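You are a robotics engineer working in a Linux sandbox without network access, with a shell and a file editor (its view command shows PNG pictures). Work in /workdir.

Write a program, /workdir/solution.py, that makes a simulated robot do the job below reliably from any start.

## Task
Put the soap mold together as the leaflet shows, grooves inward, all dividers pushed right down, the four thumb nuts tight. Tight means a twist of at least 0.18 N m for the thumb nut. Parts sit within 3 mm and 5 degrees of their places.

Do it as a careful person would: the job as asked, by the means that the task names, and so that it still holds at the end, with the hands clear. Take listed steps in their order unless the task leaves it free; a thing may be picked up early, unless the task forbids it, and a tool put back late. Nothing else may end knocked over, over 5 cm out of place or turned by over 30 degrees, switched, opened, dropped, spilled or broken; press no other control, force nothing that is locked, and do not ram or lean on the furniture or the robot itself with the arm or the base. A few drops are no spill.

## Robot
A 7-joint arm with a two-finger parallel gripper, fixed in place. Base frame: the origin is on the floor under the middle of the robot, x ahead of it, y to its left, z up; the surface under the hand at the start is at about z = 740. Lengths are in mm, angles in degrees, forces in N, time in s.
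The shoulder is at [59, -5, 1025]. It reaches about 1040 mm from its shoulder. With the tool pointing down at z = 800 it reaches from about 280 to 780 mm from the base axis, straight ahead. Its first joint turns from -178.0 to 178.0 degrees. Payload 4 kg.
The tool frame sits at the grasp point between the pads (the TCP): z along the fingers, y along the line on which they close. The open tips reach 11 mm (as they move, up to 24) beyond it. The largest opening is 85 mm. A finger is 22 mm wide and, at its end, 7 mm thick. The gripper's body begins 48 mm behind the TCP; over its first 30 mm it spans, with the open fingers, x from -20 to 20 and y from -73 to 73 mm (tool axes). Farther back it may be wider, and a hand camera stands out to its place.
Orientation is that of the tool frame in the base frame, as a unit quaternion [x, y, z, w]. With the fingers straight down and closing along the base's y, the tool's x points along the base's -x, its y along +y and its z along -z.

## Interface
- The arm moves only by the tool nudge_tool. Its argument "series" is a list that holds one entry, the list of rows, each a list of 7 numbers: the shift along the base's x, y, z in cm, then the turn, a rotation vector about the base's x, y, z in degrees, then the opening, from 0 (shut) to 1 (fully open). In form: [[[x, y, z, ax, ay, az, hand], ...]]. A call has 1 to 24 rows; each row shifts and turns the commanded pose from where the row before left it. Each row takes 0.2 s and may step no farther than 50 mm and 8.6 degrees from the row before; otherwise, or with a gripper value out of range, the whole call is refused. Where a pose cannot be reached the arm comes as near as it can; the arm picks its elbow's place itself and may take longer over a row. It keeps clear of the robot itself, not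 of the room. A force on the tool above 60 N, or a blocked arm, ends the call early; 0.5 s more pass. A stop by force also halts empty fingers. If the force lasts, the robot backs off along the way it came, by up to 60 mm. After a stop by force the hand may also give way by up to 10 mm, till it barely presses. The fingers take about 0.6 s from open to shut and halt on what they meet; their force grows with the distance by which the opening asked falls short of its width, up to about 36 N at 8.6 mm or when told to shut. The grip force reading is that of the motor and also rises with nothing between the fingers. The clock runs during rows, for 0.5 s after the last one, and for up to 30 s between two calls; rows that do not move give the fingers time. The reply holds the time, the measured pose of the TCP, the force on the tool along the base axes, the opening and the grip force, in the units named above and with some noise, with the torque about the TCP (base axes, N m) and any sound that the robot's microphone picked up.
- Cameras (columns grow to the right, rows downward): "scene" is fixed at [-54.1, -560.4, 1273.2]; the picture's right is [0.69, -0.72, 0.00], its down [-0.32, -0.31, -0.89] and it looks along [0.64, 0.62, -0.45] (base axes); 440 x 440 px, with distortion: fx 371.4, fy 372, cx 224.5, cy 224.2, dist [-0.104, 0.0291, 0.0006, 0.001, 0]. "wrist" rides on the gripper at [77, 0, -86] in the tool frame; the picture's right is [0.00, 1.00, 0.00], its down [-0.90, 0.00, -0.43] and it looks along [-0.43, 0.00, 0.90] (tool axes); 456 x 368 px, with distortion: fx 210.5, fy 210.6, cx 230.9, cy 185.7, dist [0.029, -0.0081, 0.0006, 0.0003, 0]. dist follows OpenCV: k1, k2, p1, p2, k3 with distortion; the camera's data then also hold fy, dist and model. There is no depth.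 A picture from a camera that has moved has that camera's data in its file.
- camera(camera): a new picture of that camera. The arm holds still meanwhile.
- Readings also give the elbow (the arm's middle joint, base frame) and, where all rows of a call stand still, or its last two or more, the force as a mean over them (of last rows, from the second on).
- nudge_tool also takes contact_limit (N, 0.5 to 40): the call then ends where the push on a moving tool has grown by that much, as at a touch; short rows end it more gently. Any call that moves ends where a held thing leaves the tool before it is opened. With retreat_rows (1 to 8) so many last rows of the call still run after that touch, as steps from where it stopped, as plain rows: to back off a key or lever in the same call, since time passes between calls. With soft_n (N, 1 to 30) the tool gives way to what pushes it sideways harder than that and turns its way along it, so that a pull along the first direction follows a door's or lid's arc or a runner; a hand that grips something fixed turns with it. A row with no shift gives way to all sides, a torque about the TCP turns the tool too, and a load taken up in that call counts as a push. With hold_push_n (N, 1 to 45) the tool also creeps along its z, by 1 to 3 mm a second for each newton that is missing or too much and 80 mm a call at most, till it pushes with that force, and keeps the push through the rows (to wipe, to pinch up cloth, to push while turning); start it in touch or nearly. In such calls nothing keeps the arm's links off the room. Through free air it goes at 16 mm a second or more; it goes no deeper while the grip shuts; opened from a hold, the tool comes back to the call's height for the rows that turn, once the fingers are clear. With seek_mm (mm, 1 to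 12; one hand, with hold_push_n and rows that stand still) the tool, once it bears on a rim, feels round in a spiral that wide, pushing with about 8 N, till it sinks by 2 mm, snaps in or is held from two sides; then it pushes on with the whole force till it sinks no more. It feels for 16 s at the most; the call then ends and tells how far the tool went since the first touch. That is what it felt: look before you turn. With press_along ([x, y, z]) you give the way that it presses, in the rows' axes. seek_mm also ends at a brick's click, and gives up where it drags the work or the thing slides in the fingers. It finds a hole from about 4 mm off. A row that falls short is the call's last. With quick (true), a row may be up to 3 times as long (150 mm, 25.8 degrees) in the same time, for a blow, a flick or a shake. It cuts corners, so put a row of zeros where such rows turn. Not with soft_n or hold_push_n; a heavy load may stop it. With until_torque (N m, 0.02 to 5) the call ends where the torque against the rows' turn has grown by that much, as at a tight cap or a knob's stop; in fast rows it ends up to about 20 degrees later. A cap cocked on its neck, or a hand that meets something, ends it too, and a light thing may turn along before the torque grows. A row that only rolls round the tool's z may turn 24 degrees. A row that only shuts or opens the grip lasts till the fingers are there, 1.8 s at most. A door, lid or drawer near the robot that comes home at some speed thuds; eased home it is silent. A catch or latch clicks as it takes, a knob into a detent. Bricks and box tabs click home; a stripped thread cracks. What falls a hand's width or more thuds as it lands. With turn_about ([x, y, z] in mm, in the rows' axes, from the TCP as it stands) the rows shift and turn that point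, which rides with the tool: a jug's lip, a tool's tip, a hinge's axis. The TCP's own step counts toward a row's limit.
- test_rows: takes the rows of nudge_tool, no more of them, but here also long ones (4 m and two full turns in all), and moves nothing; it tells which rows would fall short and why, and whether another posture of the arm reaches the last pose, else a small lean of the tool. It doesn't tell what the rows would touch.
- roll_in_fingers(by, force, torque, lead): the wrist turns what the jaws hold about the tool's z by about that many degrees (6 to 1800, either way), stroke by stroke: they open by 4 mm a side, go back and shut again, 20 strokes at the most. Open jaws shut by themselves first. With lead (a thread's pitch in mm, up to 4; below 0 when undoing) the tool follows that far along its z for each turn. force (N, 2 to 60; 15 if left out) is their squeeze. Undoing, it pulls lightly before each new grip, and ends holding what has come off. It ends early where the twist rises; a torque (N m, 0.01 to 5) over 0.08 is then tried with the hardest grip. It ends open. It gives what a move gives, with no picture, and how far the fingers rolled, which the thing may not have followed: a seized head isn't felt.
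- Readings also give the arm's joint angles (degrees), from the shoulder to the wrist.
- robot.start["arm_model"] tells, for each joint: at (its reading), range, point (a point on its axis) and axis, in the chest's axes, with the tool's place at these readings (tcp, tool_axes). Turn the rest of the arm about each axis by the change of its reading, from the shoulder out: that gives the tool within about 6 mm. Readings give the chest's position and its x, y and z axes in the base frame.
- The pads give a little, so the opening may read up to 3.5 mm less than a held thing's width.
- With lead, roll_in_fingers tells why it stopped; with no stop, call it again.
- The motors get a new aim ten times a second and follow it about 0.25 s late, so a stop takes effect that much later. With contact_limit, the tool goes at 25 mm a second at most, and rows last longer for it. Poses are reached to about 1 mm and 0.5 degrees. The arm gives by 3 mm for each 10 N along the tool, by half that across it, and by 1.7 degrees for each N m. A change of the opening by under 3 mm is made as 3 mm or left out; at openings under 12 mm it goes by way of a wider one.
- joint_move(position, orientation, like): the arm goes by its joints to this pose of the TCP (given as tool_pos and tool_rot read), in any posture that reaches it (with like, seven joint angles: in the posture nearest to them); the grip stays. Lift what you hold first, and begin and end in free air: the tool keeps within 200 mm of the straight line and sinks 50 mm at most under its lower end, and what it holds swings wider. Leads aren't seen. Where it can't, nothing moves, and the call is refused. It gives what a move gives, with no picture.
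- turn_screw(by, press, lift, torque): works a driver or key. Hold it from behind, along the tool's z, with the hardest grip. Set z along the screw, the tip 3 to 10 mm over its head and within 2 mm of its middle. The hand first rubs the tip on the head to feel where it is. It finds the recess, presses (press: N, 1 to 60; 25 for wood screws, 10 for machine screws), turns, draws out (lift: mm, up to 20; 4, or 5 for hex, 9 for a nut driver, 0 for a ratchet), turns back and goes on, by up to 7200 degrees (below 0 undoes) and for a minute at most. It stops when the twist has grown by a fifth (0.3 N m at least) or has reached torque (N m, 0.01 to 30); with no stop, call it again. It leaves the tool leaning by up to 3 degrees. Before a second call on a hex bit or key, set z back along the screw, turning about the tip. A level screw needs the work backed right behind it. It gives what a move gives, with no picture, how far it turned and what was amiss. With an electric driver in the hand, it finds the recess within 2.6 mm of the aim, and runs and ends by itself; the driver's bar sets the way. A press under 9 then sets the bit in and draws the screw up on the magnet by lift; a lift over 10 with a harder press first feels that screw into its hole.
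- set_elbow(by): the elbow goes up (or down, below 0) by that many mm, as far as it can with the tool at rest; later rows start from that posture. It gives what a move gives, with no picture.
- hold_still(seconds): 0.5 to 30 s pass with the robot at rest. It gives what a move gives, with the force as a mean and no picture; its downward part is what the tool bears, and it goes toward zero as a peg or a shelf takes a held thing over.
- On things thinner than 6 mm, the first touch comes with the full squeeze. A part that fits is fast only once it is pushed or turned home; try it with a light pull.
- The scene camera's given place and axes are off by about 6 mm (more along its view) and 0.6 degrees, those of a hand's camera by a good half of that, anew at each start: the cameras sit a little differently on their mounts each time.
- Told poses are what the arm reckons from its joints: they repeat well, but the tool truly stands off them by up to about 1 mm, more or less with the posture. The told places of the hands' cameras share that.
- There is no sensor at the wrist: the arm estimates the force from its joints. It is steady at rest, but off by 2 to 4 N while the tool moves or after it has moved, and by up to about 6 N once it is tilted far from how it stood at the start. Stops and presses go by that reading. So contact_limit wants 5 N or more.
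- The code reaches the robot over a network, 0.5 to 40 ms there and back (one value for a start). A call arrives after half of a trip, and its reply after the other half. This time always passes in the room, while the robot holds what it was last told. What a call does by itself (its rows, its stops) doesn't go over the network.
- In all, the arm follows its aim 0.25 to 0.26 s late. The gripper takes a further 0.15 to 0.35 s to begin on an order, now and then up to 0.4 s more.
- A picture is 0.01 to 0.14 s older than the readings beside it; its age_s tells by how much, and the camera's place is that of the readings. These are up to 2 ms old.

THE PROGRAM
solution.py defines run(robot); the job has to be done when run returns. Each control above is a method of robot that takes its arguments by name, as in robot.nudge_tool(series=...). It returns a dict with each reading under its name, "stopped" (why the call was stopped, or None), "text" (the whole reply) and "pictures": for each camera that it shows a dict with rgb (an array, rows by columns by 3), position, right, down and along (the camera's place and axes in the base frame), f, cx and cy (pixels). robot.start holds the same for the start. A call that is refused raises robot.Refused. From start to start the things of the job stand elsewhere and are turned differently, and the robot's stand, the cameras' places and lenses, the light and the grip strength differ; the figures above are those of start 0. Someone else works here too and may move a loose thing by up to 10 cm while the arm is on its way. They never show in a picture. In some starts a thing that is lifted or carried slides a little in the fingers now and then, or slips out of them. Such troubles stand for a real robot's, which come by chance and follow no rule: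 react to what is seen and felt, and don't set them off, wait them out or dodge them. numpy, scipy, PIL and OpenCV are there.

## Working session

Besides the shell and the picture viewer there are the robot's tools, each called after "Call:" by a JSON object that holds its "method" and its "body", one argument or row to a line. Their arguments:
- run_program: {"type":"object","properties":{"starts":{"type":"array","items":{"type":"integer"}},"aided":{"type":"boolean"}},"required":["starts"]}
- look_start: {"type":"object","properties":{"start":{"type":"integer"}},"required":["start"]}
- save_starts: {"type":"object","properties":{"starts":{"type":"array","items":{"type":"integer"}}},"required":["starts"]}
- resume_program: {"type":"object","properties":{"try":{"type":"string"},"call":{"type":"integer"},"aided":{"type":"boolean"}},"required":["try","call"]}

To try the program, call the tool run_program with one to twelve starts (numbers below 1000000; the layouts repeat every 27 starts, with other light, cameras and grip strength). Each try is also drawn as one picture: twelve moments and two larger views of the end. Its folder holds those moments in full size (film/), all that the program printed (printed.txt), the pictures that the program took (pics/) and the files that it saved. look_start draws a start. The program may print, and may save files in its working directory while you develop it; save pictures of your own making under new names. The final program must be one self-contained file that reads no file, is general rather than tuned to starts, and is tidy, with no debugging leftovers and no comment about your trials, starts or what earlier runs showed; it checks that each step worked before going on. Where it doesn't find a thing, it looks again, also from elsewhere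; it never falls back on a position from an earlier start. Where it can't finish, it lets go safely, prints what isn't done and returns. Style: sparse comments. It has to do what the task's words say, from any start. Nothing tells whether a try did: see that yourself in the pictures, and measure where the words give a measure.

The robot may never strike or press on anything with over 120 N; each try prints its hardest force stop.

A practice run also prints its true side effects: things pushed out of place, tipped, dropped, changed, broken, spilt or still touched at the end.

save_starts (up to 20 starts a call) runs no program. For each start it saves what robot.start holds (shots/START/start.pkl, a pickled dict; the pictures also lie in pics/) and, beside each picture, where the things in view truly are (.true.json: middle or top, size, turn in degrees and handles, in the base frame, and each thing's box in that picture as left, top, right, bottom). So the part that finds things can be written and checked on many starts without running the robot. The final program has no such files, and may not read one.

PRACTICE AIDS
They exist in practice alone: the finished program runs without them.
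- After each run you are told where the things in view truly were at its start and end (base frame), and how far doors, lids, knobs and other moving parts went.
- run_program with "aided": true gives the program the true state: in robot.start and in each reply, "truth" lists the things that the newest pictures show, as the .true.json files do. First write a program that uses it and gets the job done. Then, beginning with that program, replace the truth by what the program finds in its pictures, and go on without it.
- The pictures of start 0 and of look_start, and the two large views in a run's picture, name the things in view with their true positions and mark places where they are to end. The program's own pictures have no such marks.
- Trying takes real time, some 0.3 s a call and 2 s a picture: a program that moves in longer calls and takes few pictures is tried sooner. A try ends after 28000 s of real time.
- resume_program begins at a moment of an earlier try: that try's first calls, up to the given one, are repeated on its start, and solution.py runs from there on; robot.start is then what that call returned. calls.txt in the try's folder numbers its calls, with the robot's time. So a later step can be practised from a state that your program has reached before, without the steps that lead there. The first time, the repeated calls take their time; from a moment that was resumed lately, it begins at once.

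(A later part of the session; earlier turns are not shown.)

```bash
cd /workdir; grep -E 'GRID|pulled' runs/045_*/log.txt | cut -c1-260; ls src; cat dev/final.sh; cat dev/mk.sh
```

```text
runs/045_start51/log.txt: 205   pulled [547.    94.3  814.49] err [ 3.9 -0.3  0.7] [-0.14 -0.24  0.2 ] F [7.4, -0.8, -0.4] [0.22, 0.11, 0.13] w 20.1 37.8 
runs/045_start51/log.txt: 665   GRID [-2.27 -1.94] 0.85 0.89 true [-1.  -0.5] z789.0 [-1. -2.] z789.0 [-1.3 -2. ] z789.0
runs/045_start51/log.txt: 674   pulled [640.    67.2  812.79] err [-1.1 -1.2 -0.7] [-0.   -0.   -0.05] F [-1.3, -0.6, -0.8] [0.12, -0.12, -0.09] w 4.0 34.4 
runs/045_start51/log.txt: 681   GRID [-0.69 -2.13] 0.90 0.90 true [-0.5 -0.5] z789.0 [ 0.  -1.5] z789.0 [-0.3 -2. ] z789.0
runs/045_start51/log.txt: 690   pulled [639.5   67.4  813.49] err [-0.9 -1.1  0.1] [-0.12 -0.   -0.11] F [1.6, -1.8, -0.6] [0.28, 0.09, -0.08] w 4.0 34.0 
runs/045_start51/log.txt: 697   GRID [-1.21 -2.21] 0.90 0.90 true [-0.5 -1.5] z789.0 [-1. -2.] z789.0 [-0.7 -2. ] z789.0
runs/045_start545/log.txt: 714   GRID [1.02 0.01] 0.86 0.73 true [ 0.5 -0.5] z789.0 [0. 0.] z789.0 [0. 0.] z789.0
runs/045_start552/log.txt: 546   GRID [-1.51 -0.97] 0.82 0.81 true [-1.  -0.5] z789.0 [ 0. -1.] z789.0 [-0.7 -1. ] z789.0
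runs/045_start552/log.txt: 555   pulled [558.6  189.3  813.24] err [-0.  0. -0.] [-0.23  0.11 -0.17] F [0.3, 2.4, 1.9] [-0.46, 0.16, 0.04] w 4.1 35.0 
runs/045_start552/log.txt: 563   GRID [-0.   -0.34] 0.84 0.76 true [ 0.5 -0.5] z789.0 [1. 0.] z789.0 [ 0.7 -0.3] z790.0
runs/045_start560/log.txt: 251   pulled [518.  172.9 813.1] err [ 3.1 -0.3  0.1] [ 0.26 -0.43 -0.  ] F [6.9, 0.3, 0.2] [0.25, 0.28, 0.21] w 20.0 36.8 
runs/045_start560/log.txt: 681   GRID [-1.25  1.09] 0.83 0.79 true [-1.   0.5] z789.0 [-1.  1.] z789.0 [-1.3  1. ] z790.0
runs/045_start560/log.txt: 690   pulled [610.8 147.4 812.9] err [-1.5  1.1 -0.4] [-0.   -0.12 -0.1 ] F [-1.7, 0.7, 0.8] [-0.16, -0.06, -0.07] w 3.9 33.0 
runs/045_start560/log.txt: 697   GRID [0.01 1.12] 0.78 0.82 true [-1.   0.5] z789.0 [0.  1.5] z789.0 [-0.7  1.3] z789.0
runs/045_start580/log.txt: 177   pulled [509.7   84.9  813.09] err [4.1 0.3 0.7] [ 0.21 -0.75 -0.18] F [6.6, 1.0, 2.0] [0.01, -0.04, 0.17] w 19.8 35.2 
runs/045_start580/log.txt: 595   GRID [-1.31 -2.39] 0.84 0.81 true [-1.5 -1.5] z789.0 [-1.  -2.5] z789.0 [-1. -3.] z789.0
runs/045_start580/log.txt: 604   pulled [602.6   56.7  812.49] err [-1.5 -0.2 -0.5] [ 0.12  0.   -0.19] F [0.0, 1.5, 0.9] [-0.18, -0.08, 0.24] w 3.8 31.3 
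runs/045_start580/log.txt: 611   GRID [-1.48  0.51] 0.82 0.80 true [-1.5 -1.5] z789.0 [-1. -1.] z789.0 [-1.3 -0.7] z790.0
runs/045_start580/log.txt: 620   pulled [602.7   56.3  812.59] err [-1.3 -0.3 -0.5] [ 0.  -0.  -0.2] F [1.3, 0.7, 1.5] [0.02, 0.16, 0.28] w 3.8 30.9 
runs/045_start580/log.txt: 627   GRID [-1.51 -0.17] 0.79 0.78 true [-1.5 -1.5] z789.0 [-2. -1.] z789.0 [-1.7 -1. ] z790.0
runs/045_start583/log.txt: 241   pulled [539.2  121.2  814.19] err [ 3.8 -0.2  0.6] [ 0.1  -0.14  0.27] F [6.4, 1.2, -0.7] [-0.29, 0.08, 0.13] w 20.1 39.2 
runs/045_start583/log.txt: 657   GRID [-0.52 -0.89] 0.82 0.83 true [ 0.5 -0.5] z789.0 [ 1. -1.] z789.0 [ 1. -1.] z789.0
runs/045_start61/log.txt: 240   pulled [495.3  222.6  813.48] err [ 3.5 -0.7  0.4] [-0.08 -0.52  0.13] F [6.7, -0.1, -0.1] [0.04, 0.05, -0.02] w 20.1 41.7 
runs/045_start61/log.txt: 689   GRID [-1.49 -0.02] 0.74 0.93 true [-1.  -1.5] z789.0 [-1.  -0.5] z789.0 [-1.3 -1. ] z790.0
runs/045_start63/log.txt: 549   GRID [-2.03  1.34] 0.87 0.85 true [-1.5  0. ] z789.0 [-2.  1.] z789.0 [-1.3  1. ] z789.0
runs/045_start63/log.txt: 558   pulled [551.1  95.6 812.9] err [-0.7  0.2 -0.3] [ 0.11  0.12 -0.13] F [-2.0, -2.4, 0.9] [0.34, -0.23, 0.13] w 4.0 18.1 
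runs/045_start63/log.txt: 565   GRID [0.49 0.42] 0.83 0.81 true [-0.5  0. ] z789.0 [0.  0.5] z789.0 [0.3 0.7] z789.0
00_head.py
10_shapes.py
20_vision.py
30_search.py
40_arm.py
45_grasp.py
50_job.py
#!/bin/bash
# tidy build: no logging
cd /workdir; cat src/[0-8]*.py | grep -v '#DBG' | python3 -c "
import sys,re
s=sys.stdin.read()
s=re.sub(r'\n{4,}','\n\n\n',s)
s=re.sub(r'\n+(# -{64} )',r'\n\n\n\1',s)
open(sys.argv[1],'w').write(s.rstrip()+'\n')" ${1:-solution.py}
python3 -m py_compile ${1:-solution.py}; grep -nE '\b(log|rep|describe|keep_view|keep_job|truth_of|TRUE_NAME|VERBOSE|Spy|traceback|pickle|time)\b[(.\[]' ${1:-solution.py} | grep -v 'cv2.log'; wc ${1:-solution.py}
#!/bin/bash
cd /workdir; cat src/[0-8]*.py dev/dbg.py "$@" > solution.py; python3 -m py_compile solution.py
```

```bash
cd /workdir; wc -l src/*
```

```text
    69 src/00_head.py
   149 src/10_shapes.py
   198 src/20_vision.py
   402 src/30_search.py
   157 src/40_arm.py
   143 src/45_grasp.py
  1193 src/50_job.py
  2311 total
```

```bash
cd /workdir; cp dev/final_044.py solution.py; sed -n 1,620p src/50_job.py
```

```text
# ---------------------------------------------------------------- the mold

class Seat:
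    """Where a part belongs on the base.

    rims are the heights over that at which its tips, `tip` from its middle, must find an opening; rest is
    a place beside the seat where it can be pressed level; lead keeps a tip off the bottom of its groove.
    """

    def __init__(self, shape, place, rest, rims, tip=0.0, lead=0.0):
        self.shape, self.T, self.rest, self.rims, self.tip, self.lead = shape, flat(*place), rest, rims, tip, lead
        self.part = None


def seats():
    top, both = BASE_H + WALL_H, (-1, 1)
    return ([Seat(SIDE, (0, s * STUD_Y, BASE_H, 90 + 90 * s), (12, 0, STUD_TOP - BASE_H), STUD_STEPS - BASE_H, STUD_X)
             for s in both]
            + [Seat(END, (s * END_X, 0, BASE_H, 90 * s), (0, 13, WALL_H), [WALL_H], END.length / 2, 2.0) for s in both]
            + [Seat(LONG, (0, -s * LONG_Y, BASE_H, 90 + 90 * s), (0, STUD_Y - LONG_Y, WALL_H),
                    [WALL_H], LONG.length / 2, 1.5) for s in both]
            + [Seat(CROSS, (s * CROSS_X, 0, BASE_H, 90), (6, 12, WALL_H), [WALL_H], CROSS.length / 2, 0.5)
               for s in (0, -1, 1)]
            + [Seat(BATTEN, (s * STUD_X, 0, top, 90), (0, 65 * s, 0), STUD_STEPS - top, STUD_Y) for s in both]
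            + [Seat(NUT, (x, y, top + BATTEN_H), (0, -0.45 * y, 0), [NUT_H])
               for x, y in (STUDS[i] for i in (0, 3, 1, 2))])


# offsets (along the part, away from the blocked tip; across it) that are tried in turn
GROOVE_FEELERS = [(0, 0), (0.8, 0.5), (0.8, -0.5), (1.8, 0), (1, 2), (1, -2),
                  (2.8, 0.5), (2.2, -2), (2.2, 2), (-1, 0), (3.8, 0)]
HOLE_FEELERS = [(0, 0)] + [(r * np.cos(a), r * np.sin(a))
                           for r, count, first in ((1.3, 6, 0), (2.4, 6, 0.5), (2.6, 6, 0), (3.6, 12, 0.5))
                           for a in (np.argsort(np.arange(count) % 2, kind='stable') + first) * 2 * np.pi / count]
WIGGLES = [(0, 0)] + [(s * b, s * a) for b, a in ((0, 0.6), (0.7, 0), (0, 1.2), (0.7, 0.9), (0.7, -0.9), (1.4, 0))
                      for s in (1, -1)]
# offsets through which a tip is swung on a rim until it drops in
GROOVE_SWING = [(0.7, 1.3), (-0.7, 1.3), (-0.7, -1.3), (0.7, -1.3)]
HOLE_SWING = [(along, way * across) for along, way in ((0, 1), (1.1, -1), (-1.1, 1)) for across in (-3.5, 0, 3.5)]
MOLD_SLACK = (5, 5, 0.1, 0.05, 0.05, 2)
THREAD_H, SEATED = 6.0, 2.3
TORQUE = 0.3


def hand_around(part, offset=0.0):
    """The upright hand around a standing part, turned the way that suits the wrist."""
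    hands = [part.T @ grasp(part.shape, offset, side, 0, 22) for side in (0, 180)]
    return min(hands, key=lambda T: abs(lean_and_roll(T)[1]))


def headroom(shape):
    """The clearance under a carried part that allows for its sliding down in the fingers."""
    return min(shape.height, 32) + 12


class Job:
    def __init__(self, robot):
        self.arm, self.seats = Arm(robot), seats()
        self.untested = [s for s in self.seats if s.shape is NUT]
        self.board = self.base = None
        self.held = self.grip = self.full_grip = self.span = self.origin = None
        self.loose, self.views, self.surveys, self.white = [], [], 0, np.ones(3, np.float32)
        self.homes, self.pushes, self.attempt, self.random = {}, [], 0, np.random.default_rng(0)

    @property
    def placed(self):
        return [s.part for s in self.seats if s.part]

    @property
    def scene(self):
        return [self.base] + self.placed + self.loose

    def scene_for(self, shape):
        """What a loose part of this shape must not be confused with: the racks' rails look like battens."""
        return self.scene + [Part(RACKS, self.board)] * (shape is BATTEN)

    def whim(self):
        """A chance cost, so that a step that failed is not done in the same way again."""
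        return self.random.uniform(0, 15 * self.attempt)

    def obstacles(self, but=None):
        return [Part(BOARD, self.board), Part(RACKS, self.board), Part(POSTS, self.base.T)] + [
            p for p in self.scene if p is not but]

    def floor(self, xy):
        """The height of the table, the board or the mold at these places."""
        top = TABLE_Z
        for part in [Part(BOARD, self.board), self.base] + self.placed:
            local, boxes = apply(inv(part.T), np.insert(xy, 2, 0, -1))[..., None, :2], part.shape.boxes
            over = ((boxes[:, 0, :2] < local) & (local < boxes[:, 1, :2])).all(-1)
            top = np.maximum(top, (over * (part.T[2, 3] + boxes[:, 1, 2])).max(-1))
        return top

    # ------------------------------------------------------------ moving and looking

    def go(self, T, z=TRAVEL_Z):
        """To T, over everything on the table."""
        arm, here = self.arm, self.arm.aimed
        z += 55 * max(abs(here[2, 1]), abs(T[2, 1]))
        if self.held:
            hang = max(A[2, 3] - apply(A @ self.grip, self.held.shape.points)[:, 2].min() for A in (here, T))
            z = max(z, BOARD_Z + STUD_TOP + 20 + hang)
        near = norm((T - here)[:2, 3]) < 15 and norm(difference(here, T)[3:]) < 8
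        stop = arm.move(*([] if near else [raised(A, z) for A in (here, T) if A[2, 3] < z - 1]), T)
        if stop == OUT_OF_REACH:
            arm.move(raised(arm.aimed, z + 60))
            arm.unfold(raised(T, z + 60))
            stop = arm.move(T)
        if not stop and norm((arm.T - T)[:3, 3]) > 3:
            log('   LAG', difference(arm.T, T))  #DBG
            arm.follow([T] * 3)
            arm.aimed = arm.T
            stop = arm.move(T)
        if stop:
            raise Trouble('the arm was stopped on its way')
        self.check_held()

    def look_at(self, point, eye_z=1000.0):
        if self.board is not None:
            point = apply(self.board, np.clip(apply(inv(self.board), point), (-480, -250, 0), (540, 130, 100)))
        if self.held:
            self.go(vantage(point, eye_z + 70, self.arm.mount, (10, 0)))
        else:
            self.arm.asked = FULL_OPENING
            self.go(vantage(point, eye_z, self.arm.mount))
        return self.look()

    def look(self):
        view = self.arm.look()
        view.soft *= self.white
        if self.held:
            self.held.T = view.hand @ self.grip
            view.carried = [Part(self.held.shape, self.held.T)]
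        keep_view(view)  #DBG
        return view

    def spot_base(self):
        """The base's rough pose, and the views that it took."""
        self.arm.unfold(aim((500, 80, 1020), 0, 25))
        views = []
        for y in (None, -150, 330):
            views.append(self.look() if y is None else self.look_at(np.array([650, y, BOARD_Z]), 1120))
            bases = [Part(BASE, flat(x, y, BOARD_Z, yaw - 180))
                     for x, y, yaw in Plan(views, BASE, BOARD_Z + BASE_H, WORK_AREA).rectangles(*LINER, 3)]
            for base in bases:
                fit(views, [base], (10, 10, 6, 0.5, 0.5, 5), view_error=FIXED)
                log('    cand', describe(base))  #DBG
            base = max(bases, key=lambda p: p.support, default=None)
            if base and base.support > 0.5:
                return Part(BASE, flat(*base.T[:2, 3], BOARD_Z, yaw_of(base.T))), views
        raise Trouble('the base is not in sight')

    def find_base(self):
        """Finds the base, and corrects on it the arm's heights and the camera's mount and colours."""
        for _ in range(3):
            rough, views = self.spot_base()
            for offset, side, lean in (((-90, -170, 930), 0, 15), ((-30, -50, 895), 100, 0), ((-100, 0, 900), 0, 30),
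                                       ((-40, 0, 885), 0, 0), ((-30, 50, 895), -100, 0), ((-90, 170, 930), 0, 15)):
                self.go(raised(aim(rough.T[:3, 3] * [1, 1, 0] + offset, side, lean), 0), 880)
                views.append(self.look())
            before = self.arm.mount.copy()  #DBG
            self.base = calibrate(views, rough)
            log('base', describe(self.base), 'mount', untwist(inv(before) @ self.arm.mount))  #DBG
            if self.base.support > 0.5:
                break
        if self.base.support < 0.35:
            raise Trouble('the base could not be measured')
        excess = self.press(apply(self.base.T, Z * BASE_H), STUD_TOP - 10)
        if abs(excess) < 7:
            self.arm.zero(excess)
            for view in views:
                view.hand = shifted(view.hand, -Z * excess)
            self.base = calibrate(views, self.base)
        log('base again', describe(self.base), 'datum', excess)  #DBG
        self.base.T = flat(*self.base.T[:3, 3], yaw_of(self.base.T))
        liner = apply(self.base.T, LINER_SPOTS * (0.7, 0.7, 1))
        self.white = 220 / np.median(np.vstack([v.colours(liner, []) for v in views]), axis=0).astype(np.float32)
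        for view in views:
            view.soft *= self.white
        self.views = views

    def missing(self, shape):
        return sum(s.shape is shape and not s.part for s in self.seats) - sum(p.shape is shape for p in self.loose)

    def survey(self):
        """Looks over the whole table, each time from other places, for the parts that are missing."""
        anchor = flat(*apply(self.base.T, (0, -35, 0))[:2], BOARD_Z, -90) if self.board is None else self.board
        dx, dy = ((0, 0), (45, 60), (-45, -50), (0, 100))[self.surveys % 4]
        views = [] if self.surveys else self.views
        self.surveys += 1
        for x, y in ((215, 0), (410, 30), (110, -135), (-110, -135), (-235, -40), (-400, 30), (-260, 70)):
            views.append(self.look_at(apply(anchor, (x + dx, y + dy, 20)), 1040))
        if self.surveys > 1:
            views += self.mold_views()
        for shape in (END, LONG, CROSS, SIDE, BATTEN, NUT):
            if shape is SIDE and self.board is None:
                self.board = self.board_under_racks()
                if self.board is None:
                    return
            if self.missing(shape) > 0:
                props = self.obstacles() if self.surveys > 1 and self.board is not None else ()
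                self.loose += find(shape, views, self.table_area(), self.scene_for(shape), self.floor,
                                   self.missing(shape), props)
        for p in self.loose:  #DBG
            log('  loose', describe(p))  #DBG

    def find_dropped(self, shape, T):
        """Looks for a part that left the fingers at T; a board that lies flat is taken to point the same way."""
        views = [self.look_at(np.r_[T[:2, 3] + offset, 770], 1030) for offset in ((0, -60), (50, 0), (0, 60), (-50, 0))]
        found = find(shape, views, self.table_area(T[:3, 3], 220), self.scene_for(shape), self.floor, 1,
                     self.obstacles())
        for part in found:
            if shape in (SIDE, END) and abs(part.T[2, 2]) < 0.1 and part.T[:3, 0] @ T[:3, 0] < 0:
                part.T = part.T @ about_middle(shape, 180 * Y)
        self.loose += found
        log('  DROPPED', T[:3, 3], *map(describe, found))  #DBG

    def table_area(self, point=SHOULDER, reach=1000):
        """The part of the table that lies within this reach of a point."""
        if self.board is None:
            return WORK_AREA
        corners = np.sort(apply(self.board, list(product(TABLE_AREA[::2], TABLE_AREA[1::2], [0])))[:, :2], axis=0)
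        low, high = corners[:2].mean(0), corners[2:].mean(0)
        return np.clip(around(np.clip(point[:2], low, high), reach), [*low, *low], [*high, *high])

    def board_under_racks(self):
        boards = [flat(*p.T[:2, 3], BOARD_Z, wrap(2 * yaw_of(p.T)) / 2 - 90) @ flat(-slot, 0, 0)
                  for p in self.loose for slot in RACK_SLOTS[p.shape.name]]

        def misfit(T):
            return sum(min(20, *(norm(apply(T, (x, 0, 0))[:2] - p.T[:2, 3]) for x in RACK_SLOTS[p.shape.name]))
                       for p in self.loose)
        return min(boards, key=misfit) if len(self.loose) > 2 else None

    def shift_mold(self, T):
        change = flat(*T[:2, 3], BOARD_Z, yaw_of(T)) @ inv(self.base.T)
        for part in [self.base] + self.placed:
            part.T = change @ part.T

    def drawn_mold(self):
        """The mold so far as one rigid part, with everything exactly in its seat."""
        return merged([self.base] + [Part(s.shape, self.base.T @ s.T) for s in self.seats if s.part])

    def track_mold(self, views, least):
        """Corrects the mold's pose as a whole, searching round about if in doubt; tells whether it was found."""
        drawn = self.drawn_mold()

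        def fitted(T):
            mold = Part(drawn.shape, scanned(Part(drawn.shape, T), views, self.loose))
            fit([copy(v) for v in views], [mold], MOLD_SLACK, self.loose, (3, 2, 1.5, 1.5))
            colours = np.vstack([v.colours(apply(mold.T, LINER_SPOTS), [mold]) for v in views] + [self.white])
            mold.merit = mold.support * mold.seen ** 0.25 * (1 + 0.5 * likeness(colours[None], BASE).mean())
            log('    cand', describe(mold), '%.2f' % mold.merit)  #DBG
            return mold

        molds = [fitted(drawn.T)]
        if molds[0].support < 0.63 or len(self.placed) < 2:
            molds += [fitted(T) for T in mold_guesses(drawn, views, around(drawn.T[:2, 3], 240), 3)]
        mold = max(molds, key=lambda p: p.merit * (1.05 if p is molds[0] else 1))
        log('  track', describe(mold), 'moved', untwist(inv(self.base.T) @ mold.T))  #DBG
        if mold.support > least:
            self.shift_mold(mold.T)
        return mold.support > least

    def mold_views(self, spread=60, eye_z=1000):
        points = [apply(self.base.T, (x, -10, 60)) for x in (-spread, spread)]
        return [self.look_at(p, eye_z) for p in sorted(points, key=lambda p: norm(p - self.arm.aimed[:3, 3]))]

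    def check_mold(self):
        """Measures the mold and each part in it."""
        for spread, eye_z, least in ((60, 1000, 0.5), (130, 1060, 0.5), (30, 1120, 0.42)):
            before, views = self.base.T, self.mold_views(spread, eye_z)
            if self.track_mold(views, least):
                if norm((self.base.T - before)[:2, 3]) < 20:
                    break
                views = self.mold_views()
                if self.track_mold(views, least):
                    break
        else:
            raise Trouble('the mold is not in sight')
        for seat in self.seats:
            if seat.part:
                seat.part.T = self.base.T @ seat.T
        fit(views, [self.base] + self.placed, [(1, 1, 0.1, 0, 0, 0.3)] + [
            (1, 0.7, 1.5, 0.7, 0.5 * (p.shape is not NUT), 0.3 * (p.shape is not NUT)) for p in self.placed],
            self.loose, (3, 2, 1.5, 1.5))
        log('   base', describe(self.base))  #DBG
        log('   high', *['%.1f/%.2f' % (self.excess(s), s.part.support) for s in self.seats if s.part])  #DBG
        return views

    def excess(self, seat):
        """How far the higher tip of a placed part stands above its seat."""
        T = inv(self.base.T @ seat.T) @ seat.part.T
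        return T[2, 3] + abs(T[2, 0]) * seat.shape.length / 2
< truncated lines 297-367 >
...yaw_of(part.T))
            part.slack = (4, 4, 0.3, 0.05, 0.05, 2 * (part.shape is not NUT))
        if part.shape.notches and not fallen(part) and facing(part, views, self.scene) < 0:
            part.T = part.T @ HALF_TURN
        fit(views, [part], part.slack, self.scene, (2.5, 1.5, 1.5))
        log('  level', describe(part), part.slack[2])  #DBG

    # ------------------------------------------------------------ picking and laying down

    def has_room(self, hand):
        """Whether the hand and the wrist stay over the table."""
        ends = apply(inv(self.board), apply(hand, [(0, 0, 0), (0, 0, -WRIST_TO_TCP)]))
        return (ends[:, 0] - (35, 55)).min() > TABLE_AREA[0] and (ends[:, :2] < TABLE_AREA[2:]).all()

    def plan_grasp(self, part, grasps, goals=()):
        """The best of these grasps that is clear and also serves at one of the goals, and that goal."""
        options = []
        for G, goal in product(grasps, goals or [None]):
            ends = [part.T @ G.hand] + ([goal @ G.squared] if goals else [])
            if (all(reachable(shifted(T, Z * z)) for T, top in zip(ends, (45, 90)) for z in (0, top))
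                    and self.has_room(ends[0])):
                strain = sum(0.1 * abs(lean_and_roll(T)[1]) + max(0, norm(wrist_of(T)) - 705) for T in ends)
                options.append((G.cost + strain + self.whim(), G, goal))
        others, studs = self.obstacles(part), [Part(POSTS, self.base.T)]
        for _, G, goal in sorted(options, key=lambda o: o[0]):
            hand, span = part.T @ G.hand, span_of(part.shape, G.squared)
            if goals and (clearance(goal @ G.squared, span + 12, studs) < 4 if goal[2, 2] > 0.5
                          else clearance(goal @ G.squared, span + 12, others) < 2):
                continue
            for opening in G.opening + np.array([16, 9]):
                way = [(hand, o) for o in np.linspace(opening, span, 3)]
                if fallen(part) or abs(hand[2, 1]) > 0.1:
                    out = way_out(part, hand)
                    way += [(shifted(hand, 22 * out), opening)]
                    way += [(shifted(hand, 45 * out + Z * z), max(opening, 50)) for z in (0, 40)]
                if all(clearance(T, o, others) > 0.7 for T, o in way):
                    return G._replace(opening=opening), goal
        return None, None

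    def rack_places(self, shape):
        return [self.homes[shape], self.homes[shape] @ HALF_TURN] if shape in self.homes else []

    def perches(self, part):
        """Poses flat across the near side's top from which a part can be taken by its faces."""
        studs = apply(self.base.T, [(x, y, BASE_H + WALL_H + 2) for x, y in STUDS])
        homes = self.rack_places(part.shape)
        for x, yaw in product((80, 40, 0), (60, -60, 90, -90)):
            place = self.base.T @ flat(np.copysign(x, yaw), -STUD_Y, BASE_H + WALL_H, yaw)
            perch = Part(part.shape, place @ laid_flat(part))
            if gap(studs, perch).min() > 11 and self.plan_grasp(perch, face_grasps(perch), homes)[0]:
                yield perch.T

    def plan_nut_grasp(self, nut):
        """A grasp from which the nut can be turned upright, or halfway there."""
        axis, options = nut.T[:3, 2], []
        ways = range(-90, 91, 15) if abs(axis[2]) > 0.99 else heading(axis) + np.array([0, 180])
        for way, lean in product(ways, NUT_LEANS):
            cost = min(unrest(inv(aim((0, 0, 0), way, lean)) @ nut.T, then) for then in NUT_LEANS) + 0.8 * abs(lean)
            for opening, depth in product((42, 37), (9, 6, 4.5, 3, 1.5)):
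                T = nut_grasp(nut, way, lean, depth)
                if reachable(T) and reachable(shifted(T, Z * 45)) and self.has_room(T):
                    fit_cost = 0.1 * abs(wrap(way)) + 3 * abs(depth - 6 - abs(lean) / 15) - opening
                    options.append((cost + fit_cost + self.whim() / 3, T, opening))
        others = self.obstacles(nut)
        for room, (_, T, opening) in product((1.7, 0.7), sorted(options, key=lambda o: o[0])):
            if clearance(T, opening, others) > room:
                along = unit(np.cross(axis, T[:3, 1]))
                nut.T = pose(nut.T[:3, 3], np.c_[along, np.cross(axis, along), axis])
                nut.slack = nut.slack if axis[2] > 0.99 else (2, 2, 2, 2, 2, 0)
                return Grasp(inv(nut.T) @ T, inv(nut.T) @ T, opening, 0)
        return None

    def pick(self, part, views, G):
        arm, shape = self.arm, part.shape
        out, span = way_out(part, part.T @ G.hand), span_of(shape, G.squared)
        by_edges, exact = abs(G.squared[2, 1]) > 0.5, np.allclose(G.hand, G.squared) and not fallen(part)
        arm.asked = max(G.opening, 50)
        self.go(shifted(part.T @ G.hand, 45 * out))
        view, again = self.look(), Part(shape, part.T)
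        fit([view], [again], (2, 2, 0.5, 0.2, 0.2, 0.5), [p for p in self.scene if p is not part], (4, 2.5, 1.5), FIXED)
        log('  above', describe(again))  #DBG
        if again.support < min(0.5, 0.6 * part.support) and not fallen(part):
            raise Trouble(f'the {shape.name} is not where it was')
        fit(views + [view], [part], part.slack, self.scene, (3, 2, 1.5))
        part.T = arm.T @ inv(view.hand) @ part.T
        log('  found', describe(part))  #DBG
        arm.grip(G.opening)
        goal = part.T @ G.hand
        blocked = arm.move(shifted(goal, 36 * out), goal, step=12, contact_limit=12)
        if not blocked:
            if by_edges and arm.slide(-6 * out, step=3, contact_limit=6):
                arm.slide(1.5 * out)
            arm.grip(0)
        rep(arm, '  gripped', goal)  #DBG
        if blocked or not span - 4.2 < arm.opening < (span + 2.2 if exact else G.opening - 5):
            arm.grip(G.opening)
            arm.move(shifted(goal, 45 * out), step=15)
            raise Trouble(f'the fingers did not get hold of the {shape.name}')
        self.loose.remove(part)
        self.held, self.origin, self.full_grip, self.span = part, part.T, inv(G.squared), span
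        if shape.name in RACK_SLOTS and not fallen(part) and part.T[2, 3] < BOARD_Z + 4:
            self.homes[shape] = flat(*part.T[:2, 3], BOARD_Z, yaw_of(part.T))
        # the pads square the part and set it in the middle; only in their plane is it as it was seen
        self.grip = twist(untwist(inv(arm.T) @ goal) * (1, 0, 1, 0, 1, 0)) @ self.full_grip
        arm.slide(Z * 45, step=15)
        self.check_held()
        if abs(arm.T[2, 1]) > 0.1 and shape not in (BATTEN, NUT) and not by_edges:
            self.go(raised(flat(*part.T[:2, 3], TRAVEL_Z, yaw_of(part.T)) @ G.squared, 0))

    def check_held(self):
        if self.held and self.arm.opening < max(1.5, self.span - 5):
            raise Dropped('a part slipped out of the fingers')

    def release(self, rise=50):
        arm, part = self.arm, self.held
        arm.slide(Z * max(0.0, arm.T[2, 3] - arm.aimed[2, 3] - 1))
        part.T, self.held = arm.T @ self.grip, None
        arm.grip(arm.opening + 12)
        arm.move(raised(arm.aimed, arm.aimed[2, 3] + rise), step=20)
        return part

    def free_places(self, shape, near, others):
        """Poses on the board with room for this shape and the fingers, the best first."""
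        deep = int(170 - max(30, 0.4 * shape.length))
        spots = apply(self.board, [(x, y, 0) for x in range(-410, 411, 10)
                                   for y in range(-deep, min(deep, 100) + 1, 10)])
        spine = np.linspace(-0.5, 0.5, 9)[:, None] * (shape.length - shape.width) * self.board[:3, 1] + Z * 8
        room = np.min([gap(spots[:, None] + spine, p).min(1) + 10 * (p.shape is RACKS)
                       for p in others if p.shape is not BOARD], axis=0) - shape.width / 2
        cost = np.linalg.norm(spots - near, axis=1) + 40 * np.maximum(0, 35 - room)
        return [flat(*spots[i], yaw_of(self.board) + 90) for i in np.argsort(cost) if room[i] > 12]

    def lay_down(self, place, slot=None):
        """Lowers the held part on to a place, or feels it into a rack's slot."""
        arm, shape = self.arm, self.held.shape
        self.go(shifted(place, Z * headroom(shape)) @ inv(self.grip))
        if not (slot and self.feel_in(slot, place, 0)):
            arm.slide(-Z * (self.height_over(place) + 6), step=5, contact_limit=7)
        rep(arm, '  laid down', place @ inv(self.grip))  #DBG
        part = self.release(headroom(shape) + 6)
        part.T = place
        self.loose.append(part)

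    def handiest(self, places):
        """Of these poses for the held part, the one that suits the wrist best."""
        return min(places, key=lambda T: (not reachable(T @ inv(self.grip)), abs(lean_and_roll(T @ inv(self.grip))[1])))

    def put_back(self, near=None, keep_clear=()):
        """Frees the hand: the held part goes back to its rack, or on to a free place."""
        shape, near = self.held.shape, self.origin[:3, 3] if near is None else near
        if shape is not NUT and abs(self.grip[1, 2]) > 0.5:
            return self.lay_down(self.origin)
        if shape in self.homes:
            self.straighten()
            return self.lay_down(self.handiest(self.rack_places(shape)), Seat(shape, (0, 0, 0), None, [RAIL_H], 64))
        turns, others = [pose(), HALF_TURN], self.obstacles() + list(keep_clear)
        if shape is NUT:
            hand = aim((0, 0, 0), 0, min(NUT_LEANS, key=lambda lean: unrest(self.grip, lean)))
            nut = hand @ self.grip
            lowest = min(apply(nut, NUT.points)[:, 2].min(),
                         apply(hand, [(x, 0, tip_length(NUT.width)) for x in (-11, 11)])[:, 2].min() - 1)
            nut = shifted(nut, -np.r_[apply(nut, Z * NUT_H / 2)[:2], lowest])
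            turns = [flat(0, 0, 0, way) @ nut for way in (0, 40, -40)]
            log('  lay nut', tilt_of(nut), tilt_of(hand))  #DBG
        for place in self.free_places(shape, near, others):
            for T in (place @ R for R in turns):
                hand = T @ inv(self.grip)
                if (all(reachable(shifted(hand, Z * z), 705) for z in (0, 110))
                        and clearance(shifted(hand, Z * 4), shape.width + 12, others) > 3):
                    return self.lay_down(T)
        self.lay_down(self.origin)

    def graspable(self, part):
        if part.shape is NUT:
            return bool(self.plan_nut_grasp(part))
        grasps = list(top_grasps(part.shape)) if part.shape is BATTEN or not fallen(part) else list(edge_grasps(part))
        return bool(self.plan_grasp(part, grasps if part.shape is BATTEN else [*grasps, *face_grasps(part)])[0])

    def mold_hand(self):
        """The hand around the near side, between the dividers."""
        return hand_around(self.seats[0].part, CROSS_X / 2)

    def way_apart(self, part):
        """A short shift of the mold, in its own frame, that leaves room to grasp a board beside it; may be None."""
        start, fixed = self.base.T, [Part(RACKS, self.board)] + [p for p in self.loose if p.shape is not NUT]
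        if (part.shape is NUT or not self.seats[0].part or self.floor(middle(part)[:2]) > BOARD_Z
                or clearance(self.mold_hand(), SIDE.width + 18, [part]) < 2):
            return None
        for length, way in product((25, 45, 65), (-Y, -X, X)):
            self.shift_mold(start @ pose(length * way))
            rim = apply(self.base.T, BASE.points)
            free = (apply(inv(self.board), rim)[:, 1].min() > -185 and all(gap(rim, p).min() > 3 for p in fixed)
                    and self.graspable(part))
            self.shift_mold(start)
            if free:
                return length * way
        return None

    def plan_push(self, part):
        """The shut hand behind the part, and a shift that makes the part graspable, or else freer and nearer."""
        others, start, options = self.obstacles(part), part.T, []
        for angle, aside in product(range(0, 360, 45 if part.shape is NUT else 90), (0, 0.35, -0.35)):
            if aside and (angle % 180 == 0 or part.shape is NUT):
                continue
            frame = flat(*middle(part)[:2], 0, yaw_of(start) + angle) @ flat(0, aside * part.shape.length, 0)
            points = apply(inv(frame) @ start, part.shape.points)
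            points = points[np.abs(points[:, 1]) < 25]
            rear = points[points[:, 0] < points[:, 0].min() + 3]
            tip = apply(frame, (rear[:, 0].min() - 16, 0, rear[:, 2].min() + 2))
            cost = 150 * abs(aside) + 120 * sum(norm(tip - earlier) < 12 for earlier in self.pushes)
            tips = [aim(tip, yaw_of(frame) + side, lean) for lean in (0, 20, 35) for side in (0, 90, 180, 270)]
            hands = [shifted(T, Z * FINGER_HALF_WIDTH * abs(T[2, 0])) @ flat(0, 0, -tip_length(0)) for T in tips]
            for length in (15, 30, 50, 75, 100) + ((140, 190, 250) if angle % 180 == 0 else ()):
                way = frame[:3, 0] * (length + 15)
                hands = [T for T in hands if self.has_room(shifted(T, way))
                         and all(reachable(shifted(T, by)) and clearance(shifted(T, by + 3 * Z), 0, others) > 1.5
                                 for by in (0 * Z, 45 * Z, way / 2, way))]
                moved = Part(part.shape, shifted(start, frame[:3, 0] * length))
                overhangs = apply(inv(self.board), core(moved))[:, 1].min() < -180
                if not hands or overhangs or any(overlap(moved, p) for p in others):
                    break
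                part.T = moved.T
                done, part.T = self.graspable(part), start
                room = min(gap(core(moved), p).min() for p in others if p.shape not in (BOARD, RACKS))
                far = max(0, norm(middle(moved)[:2]) - 600)
                rest = 0.4 * length if done else 350 + far - 2 * min(room, 50) - 0.2 * length
                options.append((cost + rest + self.whim(), tip, hands[0], way))
                if done:
                    break
        if not options:
            raise Trouble(f'the {part.shape.name} lies where the fingers cannot get at it')
        return min(options, key=lambda o: o[0])[1:]

    def push(self, part):
        arm, (tip, T, way) = self.arm, self.plan_push(part)
        self.pushes.append(tip)
        arm.asked = 0.0
        self.go(shifted(T, Z * 45))
        log('  PUSH', describe(part), way, untwist(T))  #DBG
        if arm.move(shifted(T, -Z * 6), step=5, contact_limit=6):
            arm.slide(Z * 1.2)
        start, ahead = arm.T, unit(way)
        for rise in (0, 3, 3):
            arm.slide(rise * (Z - ahead))
            if not arm.slide(ahead * (min(norm(way), 155) - (arm.T - start)[:3, 3] @ ahead), step=5, contact_limit=15):
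                break
        moved = norm((arm.T - start)[:2, 3])
        rep(arm, '  pushed %.0f' % moved, T)  #DBG
        part.T = shifted(part.T, ahead * max(0, moved - 6))
        arm.slide(-4 * ahead)
        arm.slide(Z * 50, step=15)
        self.check_mold()

    def ready(self, part, views, near=None, keep_clear=()):
```

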